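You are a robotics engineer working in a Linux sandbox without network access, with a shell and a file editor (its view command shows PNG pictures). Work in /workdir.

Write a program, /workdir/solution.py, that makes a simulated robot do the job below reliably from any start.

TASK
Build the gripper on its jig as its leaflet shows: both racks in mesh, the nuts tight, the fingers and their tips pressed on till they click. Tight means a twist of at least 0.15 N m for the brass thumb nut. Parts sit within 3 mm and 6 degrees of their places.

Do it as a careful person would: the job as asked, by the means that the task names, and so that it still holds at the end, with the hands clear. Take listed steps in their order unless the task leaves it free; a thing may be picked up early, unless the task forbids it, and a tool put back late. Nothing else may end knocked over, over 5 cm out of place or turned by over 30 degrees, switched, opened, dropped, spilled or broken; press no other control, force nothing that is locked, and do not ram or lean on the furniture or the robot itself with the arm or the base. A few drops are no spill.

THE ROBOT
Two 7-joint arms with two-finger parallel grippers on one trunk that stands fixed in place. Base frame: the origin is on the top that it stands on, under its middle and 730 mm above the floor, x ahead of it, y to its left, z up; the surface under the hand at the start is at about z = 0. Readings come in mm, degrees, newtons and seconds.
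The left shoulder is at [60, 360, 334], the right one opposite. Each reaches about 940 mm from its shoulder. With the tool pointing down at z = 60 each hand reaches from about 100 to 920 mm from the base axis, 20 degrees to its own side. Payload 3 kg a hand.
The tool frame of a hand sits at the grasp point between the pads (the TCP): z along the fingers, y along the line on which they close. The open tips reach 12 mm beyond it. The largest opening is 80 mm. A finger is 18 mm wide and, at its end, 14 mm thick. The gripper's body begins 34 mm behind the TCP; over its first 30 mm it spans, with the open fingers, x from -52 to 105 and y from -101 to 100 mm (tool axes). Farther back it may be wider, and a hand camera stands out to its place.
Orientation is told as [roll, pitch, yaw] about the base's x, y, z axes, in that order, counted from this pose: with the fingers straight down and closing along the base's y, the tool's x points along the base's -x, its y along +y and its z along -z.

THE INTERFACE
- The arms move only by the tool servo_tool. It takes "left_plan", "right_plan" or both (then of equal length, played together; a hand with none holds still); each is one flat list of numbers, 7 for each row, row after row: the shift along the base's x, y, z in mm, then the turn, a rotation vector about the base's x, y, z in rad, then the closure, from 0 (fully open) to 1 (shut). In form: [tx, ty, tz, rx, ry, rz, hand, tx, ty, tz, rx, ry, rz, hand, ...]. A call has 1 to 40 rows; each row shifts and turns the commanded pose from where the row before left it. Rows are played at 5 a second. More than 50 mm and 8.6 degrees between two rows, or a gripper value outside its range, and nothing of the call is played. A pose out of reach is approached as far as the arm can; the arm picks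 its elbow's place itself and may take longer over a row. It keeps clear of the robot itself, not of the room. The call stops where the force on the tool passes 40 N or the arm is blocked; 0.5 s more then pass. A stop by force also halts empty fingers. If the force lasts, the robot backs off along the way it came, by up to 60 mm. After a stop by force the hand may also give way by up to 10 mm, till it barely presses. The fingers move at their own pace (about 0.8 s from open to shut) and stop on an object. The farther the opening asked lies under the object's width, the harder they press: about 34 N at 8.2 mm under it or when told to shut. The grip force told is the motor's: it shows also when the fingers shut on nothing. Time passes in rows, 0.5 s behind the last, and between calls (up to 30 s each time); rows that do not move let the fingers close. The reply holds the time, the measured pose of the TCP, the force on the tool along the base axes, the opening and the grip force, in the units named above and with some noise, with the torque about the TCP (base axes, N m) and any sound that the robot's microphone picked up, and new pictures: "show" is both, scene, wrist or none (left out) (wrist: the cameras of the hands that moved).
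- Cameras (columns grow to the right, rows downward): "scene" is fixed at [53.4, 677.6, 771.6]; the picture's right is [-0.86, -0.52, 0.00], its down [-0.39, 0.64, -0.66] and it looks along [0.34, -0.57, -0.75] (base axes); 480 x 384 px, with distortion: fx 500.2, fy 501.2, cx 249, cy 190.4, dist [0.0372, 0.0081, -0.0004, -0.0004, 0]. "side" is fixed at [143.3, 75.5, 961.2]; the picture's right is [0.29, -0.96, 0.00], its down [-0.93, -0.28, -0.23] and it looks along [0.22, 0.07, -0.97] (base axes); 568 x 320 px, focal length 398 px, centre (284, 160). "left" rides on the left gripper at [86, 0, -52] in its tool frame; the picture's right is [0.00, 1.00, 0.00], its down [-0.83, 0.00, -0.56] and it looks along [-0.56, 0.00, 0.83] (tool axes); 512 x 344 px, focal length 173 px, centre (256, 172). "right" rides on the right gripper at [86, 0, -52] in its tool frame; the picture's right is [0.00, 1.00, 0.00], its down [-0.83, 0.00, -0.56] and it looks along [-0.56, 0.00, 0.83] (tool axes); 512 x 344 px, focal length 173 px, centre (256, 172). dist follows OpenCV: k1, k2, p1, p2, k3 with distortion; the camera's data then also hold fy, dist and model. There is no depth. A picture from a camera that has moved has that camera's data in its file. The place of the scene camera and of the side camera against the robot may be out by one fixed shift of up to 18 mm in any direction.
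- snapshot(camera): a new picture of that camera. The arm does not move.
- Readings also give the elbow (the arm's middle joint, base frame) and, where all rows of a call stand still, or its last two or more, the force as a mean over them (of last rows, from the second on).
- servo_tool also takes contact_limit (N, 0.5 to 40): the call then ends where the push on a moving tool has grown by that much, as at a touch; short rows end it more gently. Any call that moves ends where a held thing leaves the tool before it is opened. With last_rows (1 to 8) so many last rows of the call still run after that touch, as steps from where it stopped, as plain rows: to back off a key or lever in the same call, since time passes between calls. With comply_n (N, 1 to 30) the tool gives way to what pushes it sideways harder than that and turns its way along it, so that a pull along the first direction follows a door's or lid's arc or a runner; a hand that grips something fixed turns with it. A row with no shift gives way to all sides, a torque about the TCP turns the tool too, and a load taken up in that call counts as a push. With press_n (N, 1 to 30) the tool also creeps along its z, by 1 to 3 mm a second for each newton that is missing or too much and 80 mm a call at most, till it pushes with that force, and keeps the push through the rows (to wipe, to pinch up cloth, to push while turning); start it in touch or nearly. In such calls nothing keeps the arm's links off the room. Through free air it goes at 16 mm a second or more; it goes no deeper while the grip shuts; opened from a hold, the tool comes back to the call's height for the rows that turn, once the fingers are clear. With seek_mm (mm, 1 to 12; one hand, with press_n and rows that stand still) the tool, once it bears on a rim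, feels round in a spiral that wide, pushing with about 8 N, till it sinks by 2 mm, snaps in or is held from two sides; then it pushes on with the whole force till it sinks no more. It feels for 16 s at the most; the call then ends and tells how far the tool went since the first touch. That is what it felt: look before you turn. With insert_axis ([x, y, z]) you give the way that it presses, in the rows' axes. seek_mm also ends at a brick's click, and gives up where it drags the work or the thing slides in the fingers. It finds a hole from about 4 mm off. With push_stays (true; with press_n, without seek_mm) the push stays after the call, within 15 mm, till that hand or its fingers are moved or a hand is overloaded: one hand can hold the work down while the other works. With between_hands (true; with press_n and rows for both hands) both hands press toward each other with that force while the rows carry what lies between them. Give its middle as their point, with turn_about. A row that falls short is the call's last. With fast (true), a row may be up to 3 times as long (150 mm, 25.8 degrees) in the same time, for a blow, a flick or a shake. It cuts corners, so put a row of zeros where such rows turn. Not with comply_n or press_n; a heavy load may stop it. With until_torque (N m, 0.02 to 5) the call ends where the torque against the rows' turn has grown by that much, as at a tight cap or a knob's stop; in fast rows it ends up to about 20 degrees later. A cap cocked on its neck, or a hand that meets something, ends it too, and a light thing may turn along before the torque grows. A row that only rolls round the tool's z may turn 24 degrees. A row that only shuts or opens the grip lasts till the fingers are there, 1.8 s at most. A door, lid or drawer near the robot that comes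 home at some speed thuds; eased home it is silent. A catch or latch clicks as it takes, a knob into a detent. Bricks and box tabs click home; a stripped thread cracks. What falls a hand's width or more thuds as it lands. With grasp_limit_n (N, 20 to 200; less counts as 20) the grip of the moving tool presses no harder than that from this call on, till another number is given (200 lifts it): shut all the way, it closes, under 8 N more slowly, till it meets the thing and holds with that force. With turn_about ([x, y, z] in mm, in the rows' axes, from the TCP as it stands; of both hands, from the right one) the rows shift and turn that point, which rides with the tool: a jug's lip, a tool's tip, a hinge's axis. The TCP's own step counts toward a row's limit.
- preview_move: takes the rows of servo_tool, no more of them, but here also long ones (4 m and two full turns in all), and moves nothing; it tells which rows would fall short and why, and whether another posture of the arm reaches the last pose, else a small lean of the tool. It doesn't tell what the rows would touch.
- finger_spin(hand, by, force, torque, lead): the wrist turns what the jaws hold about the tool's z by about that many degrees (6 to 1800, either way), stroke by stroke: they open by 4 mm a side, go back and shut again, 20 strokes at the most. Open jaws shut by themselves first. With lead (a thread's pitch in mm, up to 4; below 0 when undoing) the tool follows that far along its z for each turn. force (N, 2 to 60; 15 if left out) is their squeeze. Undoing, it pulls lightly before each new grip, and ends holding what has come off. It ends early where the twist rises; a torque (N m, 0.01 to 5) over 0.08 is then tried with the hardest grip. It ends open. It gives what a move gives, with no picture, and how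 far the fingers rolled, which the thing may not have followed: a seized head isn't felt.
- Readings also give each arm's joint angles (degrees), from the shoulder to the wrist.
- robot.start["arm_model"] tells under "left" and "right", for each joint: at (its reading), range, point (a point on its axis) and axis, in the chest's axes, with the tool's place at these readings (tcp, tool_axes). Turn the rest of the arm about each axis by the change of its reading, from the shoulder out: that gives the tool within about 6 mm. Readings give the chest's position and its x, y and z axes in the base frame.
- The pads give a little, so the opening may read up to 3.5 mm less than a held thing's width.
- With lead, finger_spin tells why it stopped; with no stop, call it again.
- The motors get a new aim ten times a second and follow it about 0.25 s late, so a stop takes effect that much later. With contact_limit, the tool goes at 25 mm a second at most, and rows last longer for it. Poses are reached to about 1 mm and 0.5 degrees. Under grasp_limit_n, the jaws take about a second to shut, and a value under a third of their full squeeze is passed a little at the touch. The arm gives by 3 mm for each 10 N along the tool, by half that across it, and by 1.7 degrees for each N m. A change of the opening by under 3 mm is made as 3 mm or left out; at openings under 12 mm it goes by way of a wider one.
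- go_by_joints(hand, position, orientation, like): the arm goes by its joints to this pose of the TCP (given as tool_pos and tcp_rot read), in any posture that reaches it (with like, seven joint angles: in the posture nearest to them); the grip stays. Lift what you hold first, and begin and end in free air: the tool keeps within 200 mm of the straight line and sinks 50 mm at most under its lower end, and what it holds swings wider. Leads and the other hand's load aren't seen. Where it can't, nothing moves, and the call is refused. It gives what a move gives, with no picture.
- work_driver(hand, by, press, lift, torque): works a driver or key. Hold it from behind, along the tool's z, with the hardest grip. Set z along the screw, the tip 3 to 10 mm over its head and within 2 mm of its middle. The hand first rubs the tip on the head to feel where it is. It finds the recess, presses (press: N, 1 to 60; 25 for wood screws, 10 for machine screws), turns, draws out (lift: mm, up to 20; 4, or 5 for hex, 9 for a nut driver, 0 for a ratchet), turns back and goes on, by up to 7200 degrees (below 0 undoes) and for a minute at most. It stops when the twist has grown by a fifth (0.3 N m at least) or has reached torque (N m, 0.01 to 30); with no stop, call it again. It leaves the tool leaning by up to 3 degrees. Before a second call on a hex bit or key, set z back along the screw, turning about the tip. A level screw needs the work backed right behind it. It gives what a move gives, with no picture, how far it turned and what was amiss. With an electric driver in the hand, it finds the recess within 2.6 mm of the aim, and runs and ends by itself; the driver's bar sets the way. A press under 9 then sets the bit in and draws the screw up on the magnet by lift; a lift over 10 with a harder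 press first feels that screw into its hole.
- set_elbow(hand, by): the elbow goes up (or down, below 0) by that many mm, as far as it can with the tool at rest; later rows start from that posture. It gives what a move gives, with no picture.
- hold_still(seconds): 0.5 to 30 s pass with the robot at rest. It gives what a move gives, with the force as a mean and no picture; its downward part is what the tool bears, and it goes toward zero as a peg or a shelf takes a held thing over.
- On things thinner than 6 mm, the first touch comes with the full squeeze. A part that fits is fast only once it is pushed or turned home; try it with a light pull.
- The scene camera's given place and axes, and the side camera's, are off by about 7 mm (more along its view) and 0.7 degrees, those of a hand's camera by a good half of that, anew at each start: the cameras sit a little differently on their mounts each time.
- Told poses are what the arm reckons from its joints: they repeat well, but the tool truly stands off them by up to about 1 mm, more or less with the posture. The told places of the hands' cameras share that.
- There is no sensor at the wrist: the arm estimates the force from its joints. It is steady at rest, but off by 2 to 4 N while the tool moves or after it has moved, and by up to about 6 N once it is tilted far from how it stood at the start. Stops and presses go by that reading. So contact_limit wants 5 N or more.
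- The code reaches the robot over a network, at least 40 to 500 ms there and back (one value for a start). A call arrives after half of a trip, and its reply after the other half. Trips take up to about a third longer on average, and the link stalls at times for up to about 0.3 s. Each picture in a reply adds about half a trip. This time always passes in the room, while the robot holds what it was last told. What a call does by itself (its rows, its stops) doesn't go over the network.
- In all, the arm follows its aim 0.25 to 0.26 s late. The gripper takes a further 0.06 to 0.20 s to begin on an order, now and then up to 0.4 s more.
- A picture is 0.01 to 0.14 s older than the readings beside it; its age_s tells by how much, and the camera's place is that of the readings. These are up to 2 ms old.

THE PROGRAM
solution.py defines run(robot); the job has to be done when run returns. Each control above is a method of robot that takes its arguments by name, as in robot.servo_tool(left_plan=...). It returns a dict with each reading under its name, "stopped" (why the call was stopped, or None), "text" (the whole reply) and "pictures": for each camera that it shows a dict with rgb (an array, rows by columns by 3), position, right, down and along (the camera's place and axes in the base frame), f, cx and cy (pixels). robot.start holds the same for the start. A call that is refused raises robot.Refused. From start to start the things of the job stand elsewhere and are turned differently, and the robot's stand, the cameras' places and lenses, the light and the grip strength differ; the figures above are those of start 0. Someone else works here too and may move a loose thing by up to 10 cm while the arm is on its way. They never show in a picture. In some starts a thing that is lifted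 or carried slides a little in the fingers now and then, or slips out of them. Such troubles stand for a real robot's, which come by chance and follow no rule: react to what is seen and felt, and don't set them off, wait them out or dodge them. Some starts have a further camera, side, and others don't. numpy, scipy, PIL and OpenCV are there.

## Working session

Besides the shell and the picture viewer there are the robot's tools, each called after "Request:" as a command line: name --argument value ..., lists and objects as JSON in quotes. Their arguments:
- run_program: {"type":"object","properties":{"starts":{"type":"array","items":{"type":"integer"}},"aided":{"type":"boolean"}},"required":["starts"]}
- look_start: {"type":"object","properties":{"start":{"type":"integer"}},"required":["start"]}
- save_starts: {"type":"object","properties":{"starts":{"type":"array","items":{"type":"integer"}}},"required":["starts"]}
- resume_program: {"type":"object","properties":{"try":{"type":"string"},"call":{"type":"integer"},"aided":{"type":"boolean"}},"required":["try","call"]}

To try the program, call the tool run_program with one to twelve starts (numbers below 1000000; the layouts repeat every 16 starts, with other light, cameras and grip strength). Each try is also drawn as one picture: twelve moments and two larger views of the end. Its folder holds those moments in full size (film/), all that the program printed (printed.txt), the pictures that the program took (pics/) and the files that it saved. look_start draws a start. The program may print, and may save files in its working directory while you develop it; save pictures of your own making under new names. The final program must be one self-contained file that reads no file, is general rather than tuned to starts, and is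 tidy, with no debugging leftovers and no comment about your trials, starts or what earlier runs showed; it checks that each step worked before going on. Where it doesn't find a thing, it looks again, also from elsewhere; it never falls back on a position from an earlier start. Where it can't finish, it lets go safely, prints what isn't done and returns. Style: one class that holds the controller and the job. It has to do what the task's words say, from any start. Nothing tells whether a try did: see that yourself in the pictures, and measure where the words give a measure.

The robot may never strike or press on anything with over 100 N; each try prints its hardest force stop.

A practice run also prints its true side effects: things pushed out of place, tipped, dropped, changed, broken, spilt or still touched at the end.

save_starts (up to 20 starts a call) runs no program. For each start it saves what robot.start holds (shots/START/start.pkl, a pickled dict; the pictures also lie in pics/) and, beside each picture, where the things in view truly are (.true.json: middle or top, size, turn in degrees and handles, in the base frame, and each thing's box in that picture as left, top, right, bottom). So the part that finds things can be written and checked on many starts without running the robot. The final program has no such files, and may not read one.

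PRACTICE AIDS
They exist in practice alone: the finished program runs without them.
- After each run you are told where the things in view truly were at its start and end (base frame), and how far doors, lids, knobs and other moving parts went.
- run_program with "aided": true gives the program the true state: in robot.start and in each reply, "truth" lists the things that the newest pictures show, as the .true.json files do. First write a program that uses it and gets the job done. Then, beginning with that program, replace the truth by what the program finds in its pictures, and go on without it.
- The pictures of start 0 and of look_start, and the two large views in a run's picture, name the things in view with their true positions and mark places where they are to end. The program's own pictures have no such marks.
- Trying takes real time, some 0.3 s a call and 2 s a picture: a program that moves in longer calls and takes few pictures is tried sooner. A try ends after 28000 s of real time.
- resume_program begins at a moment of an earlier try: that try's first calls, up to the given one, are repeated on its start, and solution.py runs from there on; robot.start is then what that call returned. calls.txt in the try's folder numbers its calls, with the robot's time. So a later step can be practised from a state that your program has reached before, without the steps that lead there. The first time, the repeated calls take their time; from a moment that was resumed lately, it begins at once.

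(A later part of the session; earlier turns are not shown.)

```bash
cd /workdir/dev; cat a_geom.py b_parts.py d_kinds.py
```

```text
from contextlib import suppress
from functools import lru_cache
from itertools import chain, product
from types import SimpleNamespace

import cv2
import numpy as np
from scipy.linalg import block_diag
from scipy.ndimage import grey_dilation
from scipy.spatial import ConvexHull
from scipy.spatial.transform import Rotation

EX, EY, EZ = np.eye(3)


# ---------------------------------------------------------------- poses (4 x 4, mm)

def pose(position=(0, 0, 0), rotation=np.eye(3)):
    result = np.eye(4)
    result[:3, :3], result[:3, 3] = rotation, position
    return result


def turn(axis, degrees):
    return pose(rotation=Rotation.from_rotvec(np.radians(degrees) * unit(axis)).as_matrix())


def shift(x, y, z):
    return pose((x, y, z))


def inverse(p):
    return pose(-p[:3, :3].T @ p[:3, 3], p[:3, :3].T)


def apply(p, points):
    return np.asarray(points, float) @ p[:3, :3].T + p[:3, 3]


def unit(v):
    v = np.asarray(v, float)
    return v / (np.linalg.norm(v, axis=-1, keepdims=True) + 1e-12)


def rotvec(matrix):
    return Rotation.from_matrix(matrix[:3, :3]).as_rotvec()


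def nudged(p, step):
    """The pose shifted by step[:3] and turned about its own origin by step[3:], in outer axes."""
    return pose(p[:3, 3] + step[:3], Rotation.from_rotvec(step[3:]).as_matrix() @ p[:3, :3])


def difference(a, b):
    """The step that nudges pose a onto pose b."""
    return np.r_[b[:3, 3] - a[:3, 3], rotvec(b[:3, :3] @ a[:3, :3].T)]


# ---------------------------------------------------------------- solids

def prism(outline, z0, z1, top=None, cut=False):
    low = np.c_[outline, np.full(len(outline), z0)].astype(float)
    high = np.c_[outline if top is None else top, np.full(len(outline), z1)].astype(float)
    edges = [(ring[i - 1], ring[i]) for ring in (low, high) for i in range(len(ring))]
    return SimpleNamespace(corners=np.r_[low, high], edges=edges + list(zip(low, high)), cut=cut, round=None)


def rectangle(x0, x1, y0, y1):
    return [(x0, y0), (x1, y0), (x1, y1), (x0, y1)]


def box(x0, x1, y0, y1, z0, z1, cut=False):
    return prism(rectangle(x0, x1, y0, y1), z0, z1, cut=cut)


def rod(x, y, radius, z0, z1, top=None, cut=False):
    top = radius if top is None else top
    angles = np.linspace(0, 2 * np.pi, 16 if radius < 15 else 40, endpoint=False)
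    circle = np.c_[np.cos(angles), np.sin(angles)]
    solid = prism([x, y] + radius * circle, z0, z1, [x, y] + top * circle, cut)
    solid.edges, solid.round = [], (x, y, radius, top, z0, z1)
    return solid


def edgeless(solid):
    """The solid as a stand-in for something ragged: it takes up room, but has no edges to look for."""
    solid.edges, solid.round = [], None
    return solid


def edge_samples(solids, spacing):
    points, tangents = [], []
    for solid in solids:
        for a, b in solid.edges:
            count = max(1, int(np.linalg.norm(b - a) / spacing + 0.3))
            points += [a + (b - a) * (i + 0.5) / count for i in range(count)]
            tangents += [unit(b - a)] * count
        if solid.round:
            x, y, r0, r1, z0, z1 = solid.round
            for radius, z in ((r0, z0), (r1, z1)):
                for a in np.linspace(0, 2 * np.pi, 4 * max(2, int(1.6 * radius / spacing + 0.4)), endpoint=False):
                    points.append([x + radius * np.cos(a), y + radius * np.sin(a), z])
                    tangents.append([-np.sin(a), np.cos(a), 0])
    return np.array(points), np.array(tangents)


def body(solids, spacing=2.0):
    """A rigid body made of convex solids, some of them cut out, with points along its creases."""
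    planes = [np.unique(np.round(ConvexHull(s.corners).equations, 5), axis=0) for s in solids]
    for plane, solid in zip(planes, solids):
        plane[:, 3] -= 0.02 if solid.cut else 0.005
    corners = np.concatenate([s.corners for s in solids if not s.cut])
    b = SimpleNamespace(planes=np.concatenate(planes), first=np.cumsum([0] + [len(p) for p in planes[:-1]]),
                        cut=np.array([s.cut for s in solids]), hull=corners[ConvexHull(corners).vertices],
                        rounds=[s.round for s in solids if s.round and not s.cut], spacing=spacing, solids=solids,
                        pieces=[(plane, s.corners) for plane, s in zip(planes, solids) if not s.cut])
    b.alone = [(b, np.eye(4))]
    b.middle = (corners.min(0) + corners.max(0)) / 2
    b.radius = np.linalg.norm(corners - b.middle, axis=1).max()
    points, tangents = edge_samples(solids, spacing)
    across = unit(np.cross(tangents, np.where(np.abs(tangents[:, 2:]) > 0.9, EX, EZ)))
    other = np.cross(tangents, across)
    filled = sum(depth_outside(b, points + 0.45 * (np.cos(a) * across + np.sin(a) * other)) < 0
                 for a in (np.arange(12) + 0.5) * np.pi / 6)
    b.crease = filled % 6 > 0
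    b.points, b.tangents = points[b.crease], tangents[b.crease]
    return b


def depth_outside(b, points):
    """Roughly the signed distance of points from a body, never more than the true one."""
    each = np.maximum.reduceat(points @ b.planes[:, :3].T + b.planes[:, 3], b.first, axis=1)
    distance = each[:, ~b.cut].min(1)
    return np.maximum(distance, -each[:, b.cut].min(1)) if b.cut.any() else distance


def first_hit(b, eye, rays):
    """How far along each ray (as a multiple of it) the body begins; inf where it is missed."""
    slope = rays @ b.planes[:, :3].T
    slope[np.abs(slope) < 1e-9] = 1e-9
    t = -(b.planes[:, :3] @ eye + b.planes[:, 3]) / slope
    enter = np.maximum.reduceat(np.where(slope < 0, t, 0), b.first, axis=1)
    leave = np.minimum.reduceat(np.where(slope > 0, t, np.inf), b.first, axis=1)
    hit = enter[:, ~b.cut]
    for k in np.flatnonzero(b.cut):
        hit = np.where((hit >= enter[:, k, None]) & (hit < leave[:, k, None]), leave[:, k, None], hit)
    return np.where(hit < leave[:, ~b.cut], hit, np.inf).min(1)


def outline_of_rounds(b, eye):
    points, tangents = [np.zeros((0, 3))], [np.zeros((0, 3))]
    for x, y, r0, r1, z0, z1 in b.rounds:
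        offset = eye[:2] - [x, y]
        count = int((z1 - z0) / b.spacing)
        reach = (r0 + (r1 - r0) * (eye[2] - z0) / (z1 - z0)) / (np.linalg.norm(offset) + 1e-9)
        if count and abs(reach) < 0.9:
            along = (np.arange(count)[:, None] + 0.5) / count
            for side in (-1, 1):
                a = np.arctan2(offset[1], offset[0]) + side * np.arccos(reach)
                low, high = (np.array([x + r * np.cos(a), y + r * np.sin(a), z]) for r, z in ((r0, z0), (r1, z1)))
                points.append(low + along * (high - low))
                tangents.append(np.tile(unit(high - low), (count, 1)))
    return np.concatenate(points), np.concatenate(tangents)


# ---------------------------------------------------------------- the robot's and the bench's shapes (mm)

SIDES = {'left': 1, 'right': -1}
DOWN = pose(rotation=np.diag([-1.0, 1, -1]))
FINGER_BOXES = [((-9, 0, -6), (9, 14.5, 12)), ((-10.5, 4, -16), (10.5, 21, -6)), ((-10.5, 4, -36), (10.5, 27, -16))]
HAND_BOXES = [((-27, -103, -50), (27, 103, -32.5)), ((-53, -103, -128), (35, 103, -43)),
              ((69, -18, -85), (101, 18, -49)), ((35, -12, -128), (106, 12, -58))]
WRIST_RADIUS, SKIM = 62, 1.4
JAW = body([box(-10, 10, -0.5, 16, -7, 13),
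            prism(rectangle(-11.5, 11.5, 10, 30), -24, -6, rectangle(-10.5, 10.5, 5, 18)),
            box(-11.5, 11.5, 4, 30, -40, -22)], 50)
PALM = body([box(-30, 30, -110, 110, -90, -32)], 200)
FOOT = np.array([(-90, -70), (60, -97), (110, -55), (132, 0), (110, 55), (60, 97), (-90, 70)])
TRUNK = body([rod(10, 0, 52, 0, 62), box(-110, 74, -29, 29, 85, 130), rod(5, 0, 24, 130, 700)]
             + [solid for y in (-360, 360) for solid in (rod(60, y, 72, 0, 400), prism(FOOT + [0, y], 0, 25))], 500)
LEAFLET = body([prism(rectangle(0, 193, -210, 210), 0, 262, rectangle(183, 193, -210, 210))], 12)
NEIGHBOUR = body([box(-500, 500, -900, -440, 0, 110), box(150, 500, -900, -430, 0, 265)], 2000)
BLOCK_HEIGHT = 12
CELL, MAP_CORNER, MAP_SIZE = 2.0, np.array([-200.0, -800]), (560, 880)

JIG = body([box(-70, 70, -55, 55, 0, 7.8), rod(0, 0, 44.3, 7.8, 26), rod(0, 0, 13.05, 20, 26, cut=True)]
           + [rod(0, y, 2.85, 26, 90.5) for y in (-33, 33)]
           + [rod(x, y, 4, 7.8, 8.2) for x in (-59.5, 59.5) for y in (-44.5, 44.5)], 3)


# ---------------------------------------------------------------- the parts, each with its origin at its foot

PITCH = 2 * np.pi
BOTH = (-1, 1)
MOTOR = body([rod(0, 0, 12, 0, 24.8), rod(0, 0, 12.45, 24.8, 39.3), rod(0, 0, 3, 39.3, 62.5)])
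HOUSING = body([box(-23.3, 23.3, -40.2, 40.2, 0, 35), rod(0, 0, 13.2, 0, 35, cut=True)]
               + [rod(0, 33 * s, 3.43, 0, 35, cut=True) for s in BOTH], 2.5)
GUIDE = body([box(-57.9, 57.9, -23.5, 23.5, 0, 4), box(-9, 9, -40.5, 40.5, 0, 4), rod(0, 0, 3.5, 0, 4, cut=True)]
             + [solid for s in BOTH for solid in (box(-57.9, 57.9, *sorted((19.7 * s, 23.5 * s)), 4, 13.4),
                                                  box(*sorted((15 * s, 57.9 * s)), -7.6, 7.6, 4, 13.4),
                                                  rod(0, 33 * s, 7.75, 4, 14), rod(0, 33 * s, 3.46, 0, 14, cut=True))], 3)
PINION = body([edgeless(rod(0, 0, 10.5, 0, 9.3)), rod(0, 0, 7.05, 9, 23.6), rod(0, 0, 3.2, 9, 23.6, cut=True)], 1.6)
RACK = body([box(-28.3, 28.3, -5.5, 1.35, 0, 9.5), box(-26.4, -14.3, -5.45, 2.7, 9.5, 30.4),
             prism(rectangle(-26.4, -14.3, -5.45, 2.7), 30.4, 31.7, rectangle(-25.2, -15.5, -4.25, 1.5))]
            + [prism(np.array([(-2.2, 1.35), (-0.8, 5.5), (0.8, 5.5), (2.2, 1.35)]) + [i * PITCH, 0], 4, 5.7) for i in range(-3, 5)])
COVER = body([box(-57.9, 57.9, -23.45, 23.45, 0, 6), box(-9, 9, -40.8, 40.8, 0, 6), rod(0, 0, 7.7, 0, 6, cut=True)]
             + [solid for s in BOTH for solid in (box(*sorted((4.4 * s, 52.75 * s)), *sorted((10.5 * s, 19.5 * s)), 0, 6, True),
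                                                  rod(0, 33 * s, 3.25, 0, 6, cut=True))], 3)
NUT = body([rod(0, 0, 7, 0, 3.3), rod(0, 0, 9.85, 3.3, 15.9), rod(0, 0, 3.25, 0, 15.9, cut=True)], 1.6)
FINGER = body([box(-9, 9, -24.8, 7.4, 0, 15.9), box(-8.55, -0.55, -24, -5.9, 15.9, 61.3), box(-6.3, 6.3, -4.3, 4.3, 0, 13, True)])
TIP = body([box(-6.7, 6.7, -12.1, 12.1, 0.2, 21.7), box(-4.35, 4.35, -9.35, 9.35, 0, 17, True)], 1.6)


# ---------------------------------------------------------------- how each part lies, is gripped and is fitted

def resting(b, down):
    """The pose in which the body lies on the bench on its side that faces `down`."""
    planes = ConvexHull(b.hull).equations
    nearness = (planes[:, :3] @ unit(down)) / -(planes[:, :3] @ b.middle + planes[:, 3])
    p = pose(rotation=Rotation.align_vectors([-EZ], [planes[nearness.argmax(), :3]])[0].as_matrix())
    return raised(p, -apply(p, b.hull)[:, 2].min())


def make_grips(b, sites):
    """Tool poses in the body's axes that pinch it at the sites (point, closing axis, width, demerit) and touch no more."""
    tools, widths, costs = [], [], []
    for point, axis, width, demerit in sites:
        along = EX if axis[2] else -EZ
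        base = pose(point, np.array([np.cross(axis, along), axis, along]).T)
        points = hand_points(round(width + 2))
        room = np.where(points[:, 2] < -30, 2.0, 0.3)
        for angle, (x, z), flip in product(np.arange(0, 360, 7.5), ((0, 0), (0, 4.5), (0, 9), (5.5, 9), (-5.5, 9)), (0, 180)):
            tool = base @ turn(EY, angle) @ turn(EZ, flip) @ shift(-x, 0, -z)
            local = apply(tool, points)
            near = np.all((local > b.hull.min(0) - 2) & (local < b.hull.max(0) + 2), axis=1)
            if np.all(depth_outside(b, local[near]) > room[near]):
                tools.append(tool), widths.append(width), costs.append(demerit + (abs(x) * 2 + z) / 30)
    return SimpleNamespace(tools=np.array(tools), widths=np.array(widths), costs=np.array(costs))


def rough_grips(kind, p):
    """Grips from above across the middle of a part that lies at p, at any angle."""
    hull, tools, widths = apply(p, kind.body.hull), [], []
    tips = np.r_[apply(p, kind.centre)[:2], max(hull[:, 2].min() + 3, hull[:, 2].max() - 25)]
    for yaw, lean in product(range(0, 360, 10), (0, -15, 15, 30)):
        tool = raised(pose(tips) @ turn(EZ, yaw) @ turn(EY, lean) @ DOWN @ shift(0, 0, -12), abs(lean) / 6)
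        across = apply(inverse(tool), hull)[:, 1]
        tools.append(inverse(p) @ tool @ shift(0, (across.min() + across.max()) / 2, 0)), widths.append(np.ptp(across))
    return SimpleNamespace(tools=np.array(tools), widths=np.array(widths), costs=np.array(widths) / 20)


def make_plan(hand, twin, grips, index, twins=(), spots=(), rough=False):
    """Which hand takes a part by which grip, and then fits it as one of the twins or sets it down at one of the spots."""
    return SimpleNamespace(hand=hand, twin=twin, grip=grips.tools[index], width=grips.widths[index],
                           twins=twins, spots=spots, rough=rough)


def make_kind(name, b, colour, folds, downs, sites, entry, play=(0.5, 0.5, 0.1, 0.1, 0.1, 0.5), lean=23, press=0,
              coloured=None, shell=None):
    """A kind of part. It looks the same after 1/folds of a turn. It is fitted over `entry` mm by a tool that leans
    by `lean` degrees at most, is pressed home with `press` newtons, and then has that play (mm, degrees)."""
    grips = make_grips(b, sites)
    grips.final = lean_of(grips.tools) < lean
    cloud = np.random.default_rng(0).uniform(b.hull.min(0), b.hull.max(0), (9000, 3))
    return SimpleNamespace(name=name, body=b, colour=colour, folds=folds, entry=entry, press=press, coloured=coloured,
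                           centre=cloud[depth_outside(b, cloud) < 0].mean(0),
                           play=np.r_[play[:5], play[5] if folds <= 2 else 0.01],
                           twins=np.array([turn(EZ, 360 * i / folds) for i in range(folds)]),
                           rests=np.array([resting(shell or b, down) for down in downs]), grips=grips)


def make_steps():
    """The leaflet's steps: the part's name, its kind, the part that it sits on, and its place on that part."""
    motor = make_kind('motor', MOTOR, 'brass', 24, [-EZ, EX], [((0, 0, 34), EY, 24.9, 0), ((0, 0, 18), EY, 24, 0.5)], 6,
                      coloured=body([rod(0, 0, 12.45, 24.8, 39.3)]))
    housing = make_kind('housing', HOUSING, 'red', 2, [-EZ, EX, EY],
                        [((0, 0, z), EX, 46.6, 0) for z in (17.5, 28)] + [((0, 0, 17.5), EZ, 35, 0.5)], 64.5)
    guide = make_kind('guide', GUIDE, 'dark', 2, [-EZ, EZ, EY],
                      [((x, 0, 8), EY, 47, abs(x) / 60) for x in (-45, -22, 22, 45)] + [((0, 33, 8), EX, 15.5, 2)], 29.5)
    pinion = make_kind('pinion', PINION, 'brass', 10, [-EZ, EX, EZ],
                       [((0, 0, z), apply(turn(EZ, a), EY), *rest) for a in (0, 18) for z, *rest in ((19, 14.1, 0), (21.5, 14.1, 0.7), (8.5, 22.5, 2))], 17.5)
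    pinion.grips.final &= pinion.grips.widths < 20
    rack = make_kind('rack', RACK, 'cream', 1, [-EZ, -EY, EY],
                     [((-20.35, -1.4, 24), EX, 12.1, 0), ((-20.35, -1.4, 24), EY, 8.15, 1)]
                     + [((-20.35, y, 27), EX, 12.1, 1.2) for y in (-3.9, 1.1)] + [((3, y, 4.75), EZ, 9.5, 2) for y in (0, -3)],
                     23.6, (2, 0.3, 0.1, 1, 0.1, 0.2))
    cover = make_kind('cover', COVER, 'grey', 2, [-EZ, EZ],
                      [((x, 0, 5), EY, 46.9, abs(x) / 60) for x in (-45, -22, 22, 45)] + [((0, 35, 5), EX, 18, 2)], 21.7)
    nut = make_kind('nut', NUT, 'brass', 24, [-EZ, EX, EZ], [((0, 0, 12), EY, 19.7, 0), ((0, 0, 8), EY, 19.7, 0.2)],
                    9.5, lean=1)
    nut.grips.final &= np.abs(nut.grips.tools[:, 0, 3]) < 1
    finger = make_kind('finger', FINGER, 'dark', 1, [EX, -EZ, -EX, -EY, EY],
                       [((-4.55, -15, z), EY, 18.1, 0) for z in (31, 38, 45)] + [((-4.55, -15, z), EX, 8, 1) for z in (31, 45)]
                       + [((-4, -8.7, 8), EY, 32.2, 0.6), ((-2, -15, 38), EY, 18.1, 0.8), ((-3, -15, 30.6), EZ, 61.3, 2)],
                       13, (2, 0.7, 0.2, 2, 0.7, 0.7), lean=8, press=28)
    tip = make_kind('tip', TIP, 'orange', 2, [EX, EY, EZ, -EZ],
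                    [((0, 0, 13), EY, 24.5, 0), ((0, 0, 13), EX, 14, 0.5), ((0, 0, 11), EZ, 22, 0.8)],
                    17, (2, 1.5, 0.3, 2, 0.7, 0.7), lean=8, press=28,
                    shell=body([box(-7.5, 7.5, -12.5, 12.5, 0, 22)]))
    tip.grips.final |= (lean_of(tip.grips.tools) < 61) & (tip.grips.tools[:, 2, 0] > 0) & (tip.grips.widths > 24)
    on_post, on_blade = shift(-20.35, -1.375, 18.7) @ turn(EZ, 180), shift(-4.55, -15, 44.3)
    return [('motor', motor, 'jig', shift(0, 0, 20)), ('housing', housing, 'jig', shift(0, 0, 26)),
            ('guide', guide, 'jig', shift(0, 0, 61)), ('pinion', pinion, 'motor', shift(0, 0, 45)),
            ('first rack', rack, 'guide', shift(-15.7, -13.6, 4)),
            ('second rack', rack, 'guide', turn(EZ, 180) @ shift(-15.7, -13.6, 4)),
            ('cover', cover, 'jig', shift(0, 0, 75)),
            ('first nut', nut, 'jig', shift(0, 33, 81)), ('second nut', nut, 'jig', shift(0, -33, 81)),
            ('first finger', finger, 'first rack', on_post), ('second finger', finger, 'second rack', on_post),
            ('first tip', tip, 'first finger', on_blade), ('second tip', tip, 'second finger', on_blade)]


def eased(kind, places, grips):
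    """Tool poses [place, grip] that set a part down. Where the hand would touch the bench, they hold the part a
    little tilted, if it then tips the rest of the way by itself."""
    exact, hull = places[:, None] @ grips, kind.body.hull - kind.centre
    tools, back = exact.copy(), -exact[..., :3, 1] * np.sign(exact[..., 2, :1])
    for angle in (7.5, 15, 22.5, 30):
        i, j = np.nonzero((lowest(tools, hand_points(30)) < SKIM + 0.5) & (exact[..., 2, 2] < 0.2))
        tilted, more, most = np.tile(np.eye(4), (3, len(i), 1, 1))
        for p, extra in ((tilted, 0), (more, 7), (most, 8)):
            p[:, :3, :3] = Rotation.from_rotvec(back[i, j] * np.radians(angle + extra)).as_matrix() @ places[i, :3, :3]
        steady = lowest(most, hull) < lowest(more, hull)
        tilted[:, :3, 3] = np.c_[(places[i] @ np.r_[kind.centre, 1])[:, :2], -lowest(tilted, hull)]
        tools[i[steady], j[steady]] = (tilted @ shift(*-kind.centre) @ grips[j])[steady]
    return tools


def usable_grips(kind):
    """The ways in which a kind of part can lie; for each, the grips that can take it there, and that can set it down so."""
    rests = np.array([rest @ twin for rest in kind.rests for twin in (kind.twins[:1] if rest[2, 2] ** 2 > 0.99 else kind.twins)])
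    return rests, *((lowest(tools, hand_points(30)) > SKIM) & (tools[..., 2, 2] < -0.15) & (np.abs(tools[..., 2, 1]) < 0.13)
                    for tools in (rests[:, None] @ kind.grips.tools, eased(kind, rests, kind.grips.tools)))


def likely_poses(volume, kind, rests, most):
    """The best few (score, pose) for a part of the kind in each of the rests."""
    for rest in rests:
        span = 360 / kind.folds if rest[2, 2] ** 2 > 0.99 else 360
        for score, place in search(volume, make_template(kind.body, rest, kind.coloured), kind.colour, span, most):
            yield score, place @ rest


def fit_seated(part, goal, views, hiders, heights=(0,)):
    """Fits a part that sits near the goal, within its play, at the best of the heights over it."""
    play = part.kind.play
    starts = [goal @ shift(x, 0, z) for x in ((0, -2.5, 2.5, -5, 5) if play[0] > 1 else (0,)) for z in heights]
    fits = [fit_pose(part.body.alone, p, views, stiffness(play, goal[:3, :3]), (3, 2, 1.5, 1.5), hiders, 0.15) for p in starts]
    return max(fits, key=lambda fit: fit[1] - 0.01 * np.linalg.norm(fit[0][:3, 3] - goal[:3, 3]))


def fit_jaw(group, home, last, views, hiders):
    """Fits a rack with what sits on it. It may have slid from its home, and leans inward under their weight."""
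    def merit(p, agreed):
        return agreed - 0.006 * np.linalg.norm(p[:3, 3] - last[:3, 3])
    starts = [home @ shift(x, 0, 0) @ turn(EX, a) for x in np.arange(-10.5, 26, 1.5) for a in (0, -2, -4)[:2 * len(group) - 1]]
    starts.sort(key=lambda p: -merit(p, agreement([edge_equations(group, p, view, 1.5, hiders) for view in views])))
    pull = stiffness([2, 0.4, 0.2, 1.5, 0.3, 0.3], home[:3, :3])
    return max((fit_pose(group, p, views, pull, (2.5, 2, 1.5), hiders, 0.15) for p in starts[:4]), key=lambda fit: merit(*fit))


def fit_lying(kind, start, views, windows, hiders=(), sway=0.3):
    """Fits a part that lies on the bench. Its tilt is kept, unless it fits clearly better when propped on something."""
    spin = 0.01 if kind.folds > 2 and start[2, 2] ** 2 > 0.99 else 7
    p, agreed = fit_pose(kind.body.alone, start, views, stiffness([4, 4, 0.7, 0.05, 0.05, spin]), windows, hiders, sway)
    if 0.3 < agreed < 0.75:
        propped, better = fit_pose(kind.body.alone, p, views, stiffness([4, 4, 3, 6, 6, spin]), (4, *windows), hiders, sway)
        if better > max(agreed + 0.13, 0.65):
            return propped, better
    return p, agreed


def cheapest(costs, most):
    """The indices of the lowest few finite costs."""
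    order = np.argsort(costs, axis=None, kind='stable')[:most]
    return [np.unravel_index(i, costs.shape) for i in order if costs.flat[i] < np.inf]
```

```bash
cd /workdir/dev; cat c_vision.py c_search.py
```

```text
# ---------------------------------------------------------------- pictures

def told_place(picture):
    u, _, vt = np.linalg.svd(np.array([picture['right'], picture['down'], picture['along']], float).T)
    return pose(picture['position'], u @ vt)


def make_view(picture, mount, tool, opening):
    """A hand camera's picture, with the hand's own fingers as things that hide the rest."""
    told, rgb = told_place(picture), np.asarray(picture['rgb'])
    hiders = [(JAW, tool @ turn(EZ, a) @ shift(0, opening / 2, 0)) for a in (0, 180)] + [(PALM, tool)]
    return SimpleNamespace(told=told, camera=told @ mount, tool=tool, f=float(picture['f']), rgb=rgb, hiders=hiders,
                           centre=np.array([picture['cx'], picture['cy']]) - 0.5,
                           image=cv2.GaussianBlur(np.sqrt(rgb.astype(np.float32) + 4), (0, 0), 0.5))


def project(view, points):
    local = apply(inverse(view.camera), points)
    return local[..., :2] / np.maximum(local[..., 2:], 1e-3) * view.f + view.centre


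def in_picture(view, pixels, border=4):
    size = np.array(view.rgb.shape[1::-1]) - 1
    return np.all((pixels > border) & (pixels < size - border), axis=-1)


def unhidden(view, points, hiders):
    eye = view.camera[:3, 3]
    seen = np.ones(len(points), bool)
    for b, p in hiders:
        rays = points - eye
        to_middle = apply(p, b.middle) - eye
        near = seen & (np.linalg.norm(np.cross(unit(rays), to_middle), axis=1) < b.radius)
        if near.any():
            hit = first_hit(b, apply(inverse(p), eye), rays[near] @ p[:3, :3])
            seen[near] = hit > 1 - 0.7 / np.linalg.norm(rays[near], axis=1)
    return seen


def visible_edges(b, p, view, hiders):
    """Points on the body's edges that the view shows: in space, in the picture, and the edge's normal there."""
    points, tangents = outline_of_rounds(b, apply(inverse(p), view.camera[:3, 3]))
    points, tangents = apply(p, np.r_[b.points, points]), np.r_[b.tangents, tangents] @ p[:3, :3].T
    pixels = project(view, points)
    keep = in_picture(view, pixels) & (np.abs(np.sum(unit(points - view.camera[:3, 3]) * tangents, axis=1)) < 0.96)
    keep[keep] = unhidden(view, points[keep], [*view.hiders, *hiders])
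    along = unit(project(view, points[keep] + 0.5 * tangents[keep]) - pixels[keep])
    return points[keep], pixels[keep], along[:, ::-1] * [-1, 1]


def sample(image, pixels, method=cv2.INTER_LINEAR):
    pixels = np.asarray(pixels, np.float32)
    return cv2.remap(image, pixels[..., 0], pixels[..., 1], method, borderMode=cv2.BORDER_REPLICATE)


def find_edges(view, pixels, normals, window):
    """For each pixel, how far along its normal the likeliest edge lies, and how clear that edge is (0 to 1)."""
    steps = np.arange(-window - 1, window + 1.01, 0.5)
    line = pixels[:, None] + steps[:, None] * normals[:, None]
    side = 0.8 * normals[:, None, ::-1] * [1, -1]
    left, middle, right = (sample(view.image, line + k * side, cv2.INTER_CUBIC) for k in (-1, 0, 1))
    profile = (left + middle + right) / 3
    slope = np.linalg.norm(profile[:, 2:] - profile[:, :-2], axis=2)
    askew = np.linalg.norm(left - right, axis=2)[:, 2:-2] / 1.6
    before, here, after = slope[:, :-2], slope[:, 1:-1], slope[:, 2:]
    clarity = np.clip((here - 1.2 * askew - 0.12) / 0.6, 0, 1) * (here >= after) * (here > before)
    merit = clarity * np.minimum(here, 3) ** 0.3 * np.exp(-0.5 * (steps[2:-2] / (0.6 * window)) ** 2)
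    at = np.arange(len(pixels)), merit.argmax(1)
    bend = np.minimum(before[at] - 2 * here[at] + after[at], -1e-6)
    return steps[2:-2][at[1]] + np.clip(0.25 * (before[at] - after[at]) / bend, -0.25, 0.25), clarity[at]


def edge_equations(group, p, view, window, hiders=()):
    """Rows that tie a step of a group's pose, and one of the camera's mount, to the offsets of the edges found."""
    bodies = [(b, p @ offset) for b, offset in group]
    points, pixels, normals = map(np.concatenate, zip(*(visible_edges(*one, view, [*bodies, *hiders]) for one in bodies)))
    if not len(points):
        return np.zeros((0, 12)), np.zeros(0), np.zeros(0)
    local = apply(inverse(view.camera), points)
    inner = np.c_[normals, -np.sum(normals * local[:, :2], axis=1) / local[:, 2]] * view.f / local[:, 2:]
    outer = inner @ view.camera[:3, :3].T
    rows = np.c_[outer, np.cross(points - p[:3, 3], outer), -inner, -np.cross(local, inner)]
    return (rows, *find_edges(view, pixels, normals, window))


def robust_step(equations, pull, offset, window, sway=0.35):
    """Least squares over views that each may stand `sway` mm off, with a prior `pull` towards `offset`."""
    step, slack = np.zeros(len(pull)), [np.zeros(3)] * len(equations)
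    for _ in range(5):
        normal, side, parts = pull.copy(), pull @ offset, []
        for (rows, offsets, clarity), s in zip(equations, slack):
            rows, moves = rows[:, :len(pull)], rows[:, :3]
            weight = 2 * clarity / (1 + ((offsets - rows @ step - moves @ s) / (0.27 * window)) ** 2)
            own = np.linalg.inv(moves.T @ (moves * weight[:, None]) + np.eye(3) / sway ** 2)
            shared, own_side = rows.T @ (moves * weight[:, None]), moves.T @ (weight * offsets)
            normal += rows.T @ (rows * weight[:, None]) - shared @ own @ shared.T
            side += rows.T @ (weight * offsets) - shared @ own @ own_side
            parts.append((own, shared, own_side))
        step = np.linalg.solve(normal, side)
        slack = [own @ (own_side - shared.T @ step) for own, shared, own_side in parts]
    return step


def agreement(equations, within=0.9):
    """The share of a body's visible edges that the pictures bear out."""
    found = np.concatenate([np.minimum(2 * clarity, 1) * (np.abs(offsets) < within) for _, offsets, clarity in equations])
    return found.sum() / (len(found) + 6)


def stiffness(spread, axes=np.eye(3)):
    """A prior for a pose step from its spreads along and about the given axes (mm, degrees)."""
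    frame = np.kron(np.eye(2), axes)
    return frame @ np.diag(np.r_[spread[:3], np.radians(spread[3:])] ** -2.0) @ frame.T


def fit_pose(group, start, views, pull, windows=(4, 3, 2, 1.5, 1.5), hiders=(), sway=0.3):
    """The pose near `start` at which the edges of a group of bodies lie on those of the pictures, and their agreement."""
    p = start
    for window in windows:
        equations = [edge_equations(group, p, view, window, hiders) for view in views]
        p = nudged(p, robust_step(equations, pull, difference(p, start), window, sway))
    return p, agreement([edge_equations(group, p, view, 1.5, hiders) for view in views])


def fit_mount(group, start, views, mount):
    """Fits a group's pose and the way the camera sits on the hand together. Returns both, and their agreement."""
    p, pull = start, block_diag(stiffness([8, 8, 1.5, 0.3, 0.3, 4]), stiffness([3, 3, 7, 0.4, 0.4, 0.4]))
    for window in (8, 6, 4, 3, 2, 1.5, 1.5, 1.5):
        for view in views:
            view.camera = view.told @ mount
        equations = [edge_equations(group, p, view, window) for view in views]
        step = robust_step(equations, pull, np.r_[difference(p, start), difference(mount, np.eye(4))], window)
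        p, mount = nudged(p, step[:6]), mount @ nudged(np.eye(4), step[6:])
    return p, mount, agreement(equations)


# ---------------------------------------------------------------- finding things on the green mat

LAYERS = np.arange(3.0, 64, 6)
COLOURS = ('any', 'red', 'orange', 'brass', 'dark', 'grey', 'cream')


def ramp(x, low, high):
    return np.clip((x - low) / (high - low), 0, 1)


def widened(heights, by):
    size = 2 * round(by / CELL) + 1
    return cv2.dilate(heights, cv2.getStructuringElement(cv2.MORPH_ELLIPSE, (size, size)))


def classify(view):
    """For each pixel: whether it shows the room at all, and how well it fits each of COLOURS ('any': not the mat)."""
    rgb = view.rgb.astype(np.float32) + 4
    green = (rgb[..., 1] > 1.12 * rgb[..., 0]) & (rgb[..., 1] > 1.02 * rgb[..., 2])
    red, light, blue = np.moveaxis(np.log(rgb / np.median(rgb[green] if green.any() else rgb[0], axis=0)), -1, 0)
    warm, cool = red - light, blue - light
    solid = np.maximum(ramp(np.hypot(warm - np.clip(0.2 * light, 0, 0.1), cool), 0.1, 0.2), ramp(light, -1.2, -1.6))
    plain = solid * ramp(warm, 0.7, 0.5) * ramp(cool, -0.2, -0.05)
    rows, columns = np.mgrid[2:rgb.shape[0]:4, 2:rgb.shape[1]:4]
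    far = apply(view.camera, np.c_[(np.c_[columns.ravel(), rows.ravel()] - view.centre) / view.f, np.ones(rows.size)] * 500)
    seen = cv2.erode(unhidden(view, far, view.hiders).reshape(rows.shape).astype(np.float32), np.ones((3, 3)))
    return np.dstack([solid, ramp(warm, 0.5, 0.8) * ramp(cool, -0.25, -0.05), ramp(warm, 0.6, 0.85) * ramp(cool, -0.05, -0.25),
                      ramp(warm, 0.95, 0.7) * ramp(cool, -0.1, -0.3), plain * ramp(light, 0.2, -0.3),
                      plain * ramp(light, -0.7, -0.1), plain * ramp(light, -0.8, -0.3) * ramp(cool - 0.4 * warm, 0.05, -0.03),
                      cv2.resize(seen, rgb.shape[1::-1], interpolation=cv2.INTER_NEAREST)]).astype(np.float32)


def make_volume(views, low, high):
    """What the views tell about the space over a piece of the bench: which of it is filled, and in what colour."""
    corner = MAP_CORNER + CELL * ((np.array(low, float) - MAP_CORNER) // CELL)
    shape = ((high - corner) // CELL).astype(int)
    spots = corner + CELL * (np.moveaxis(np.indices(shape), 0, -1) + 0.5)
    sums = np.zeros((len(LAYERS), *shape, len(COLOURS) + 1), np.float32)
    for view in views:
        classes = classify(view)
        classes[..., :-1] *= classes[..., -1:]
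        for layer, z in zip(sums, LAYERS):
            pixels = project(view, np.dstack([spots, np.full(shape, z)]))
            layer += sample(classes, np.clip(pixels, -9, 999)) * in_picture(view, pixels, 1)[..., None]
    count = sums[..., -1]
    filled = 1 - np.clip((count - sums[..., 0]) / np.maximum(0.3 * count, 0.9), 0, 1)
    shares = np.moveaxis(sums[..., :-1] / np.maximum(count, 0.5)[..., None], -1, 0)
    return SimpleNamespace(corner=corner, spots=spots, filled=filled, count=count, colour=dict(zip(COLOURS, filled * shares)))


def make_template(b, rest, coloured=None, spacing=2.5):
    """Points of the layers that the resting body's coloured piece fills, and points that would be seen to be empty."""
    hull = apply(rest, b.hull)
    across = [np.arange(a - 7, z + 7, spacing) for a, z in zip(hull.min(0)[:2], hull.max(0)[:2])]
    points = np.stack(np.meshgrid(*across, LAYERS[LAYERS < hull[:, 2].max() + 12]), axis=-1).reshape(-1, 3)
    local = apply(inverse(rest), points)
    depth = depth_outside(b, local)
    eyes = apply(inverse(rest), [(0, 0, 300), (170, 0, 280), (-170, 0, 280), (0, 170, 280), (0, -170, 280)])
    missed = sum(np.isinf(first_hit(b, eye, local - eye)) for eye in eyes)
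    chosen = [points[mask] for mask in (depth_outside(coloured or b, local) < -0.6, (depth > 1.5) & (depth < 7) & (missed >= 2))]
    return [some[np.random.default_rng(0).permutation(len(some))[:260]] for some in chosen]


def match(volume, template, colour, turns, spots):
    """How well the template fits at each of the spots when turned by each of the turns."""
    inside = volume.colour[colour]
    outside = (volume.filled + inside) / 2
    scores = np.zeros((len(turns), len(spots)), np.float32)
    for values, points, sign in ((inside, template[0], 1), (outside, template[1], -1)):
        for score, p in zip(scores, turns):
            cells = ((spots[:, None] + apply(p, points)[:, :2] - volume.corner) * (1 / CELL)).astype(np.int32)
            cells = np.clip(cells, 0, np.array(values.shape[1:]) - 1)
            score += sign * values[np.searchsorted(LAYERS, points[:, 2] - 1), cells[..., 0], cells[..., 1]].mean(1)
    return scores


def search(volume, template, colour, span, most):
    """The best few places for a template, well apart, as (score, pose)."""
    middle = template[0].mean(0) * [1, 1, 0]
    template = [points - middle for points in template]
    radius = np.linalg.norm(template[0][:, :2], axis=1).mean()
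    layers = np.searchsorted(LAYERS, template[0][:, 2] - 1)
    likely = np.tensordot(np.bincount(layers, minlength=len(LAYERS)) / len(layers), volume.colour[colour], 1)
    stride = int(np.clip(radius / 7, 1, 4))
    likely = cv2.GaussianBlur(likely, (0, 0), 0.4 * radius / CELL)[::stride, ::stride]
    spots = volume.spots[::stride, ::stride][likely > 0.2]
    spots = spots[np.argsort(-likely[likely > 0.2])[:6000]]
    turns = [turn(EZ, a) for a in np.arange(0, span, 12)]
    scores = match(volume, template, colour, turns, spots)
    found = []
    while len(found) < most and scores.size and scores.max() > 0.05:
        i, j = np.unravel_index(scores.argmax(), scores.shape)
        near = spots[j] + np.mgrid[-2:3, -2:3].reshape(2, -1).T * 0.6 * stride
        finer = [turn(EZ, a) @ turns[i] for a in ((0, -3, 3, -6, 6) if len(turns) > 1 else (0,))]
        fine = match(volume, template, colour, finer, near)
        k, n = np.unravel_index(fine.argmax(), fine.shape)
        found.append((fine.max(), shift(*near[n], 0) @ finer[k] @ shift(*-middle)))
        scores[:, np.linalg.norm(spots - spots[j], axis=1) < 1.5 * radius + 5] = 0
    return found


def find_leaflet(volume, views):
    """The pose of the leaflet's stand, from the edge on which its sloping face meets the mat."""
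    points = np.stack(np.meshgrid(np.arange(-19, 20, 2.0), np.arange(-232, 233, 8.0), LAYERS[0]), axis=-1).reshape(-1, 3)
    under = (points[:, 0] > 0) & (np.abs(points[:, 1]) < 210)
    fits = [fit_pose(LEAFLET.alone, place @ turn(EZ, a), views, stiffness([8, 20, 1, 0.3, 0.3, 3]), (6, 4, 3, 2), sway=1)
            for _, place in search(volume, [points[under], points[~under]], 'any', 1, 1) for a in (0, -2.5, 2.5)]
    return max(fits, key=lambda fit: fit[1])[0] if fits else None


def strange_heights(volume, known):
    """Heights of the small things on the mat that aren't on the map of known ones. Tape counts for nothing."""
    tape = cv2.morphologyEx(np.uint8(volume.colour['brass'][0] > 0.4), cv2.MORPH_OPEN, np.ones((25, 1)))
    strange = (volume.filled[0] > 0.5) & (widened(tape, 6) == 0) & (widened(known, 8) == 0)
    _, labels, boxes, _ = cv2.connectedComponentsWithStats(cv2.morphologyEx(np.uint8(strange), cv2.MORPH_OPEN, np.ones((5, 5))))
    small = (boxes[:, 2:4].max(1) * CELL < 150)[labels] & (labels > 0)
    return small * np.minimum(6 * np.cumprod(volume.filled > 0.5, axis=0).sum(0), 30)


def face_shade(view, p, hiders):
    """How bright the mouth of a fingertip's socket looks against its rim, if it lies at p; None if out of sight."""
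    mouth = [(x, y, 0) for x in (-2, 0, 2) for y in (-6, -3, 0, 3, 6)]
    rim = [(x, y, 0) for x in (-2, 0, 2) for y in (-10.9, 10.9)] + [(x, y, 0) for x in (-5.6, 5.6) for y in (-6, 0, 6)]
    points = apply(p, mouth + rim)
    pixels = project(view, points)
    if unit(p[:3, 3] - view.camera[:3, 3]) @ p[:3, 2] < 0.45 or not in_picture(view, pixels).all():
        return None
    if not unhidden(view, points, [*view.hiders, *hiders]).all():
        return None
    red = sample(view.rgb[..., 0].astype(np.float32), pixels[None])[0] + 4
    return np.median(red[:len(mouth)]) / np.median(red[len(mouth):])


def tooth_turn(views, p):
    """By how many degrees the pinion's teeth are turned against the pose p."""
    angles, radii = np.meshgrid(np.radians(np.arange(0, 360, 2)), (9, 10, 11))
    points = apply(p, np.dstack([radii * np.cos(angles), radii * np.sin(angles), np.full(radii.shape, 5)]))
    waves = 0
    for view in views:
        classes = sample(classify(view), project(view, points))
        waves += np.sum((classes[..., 0] - classes[..., 0].mean()) * classes[..., -1] * np.exp(10j * (angles - np.pi / 10)))
    return np.degrees(np.angle(waves)) / 10
```

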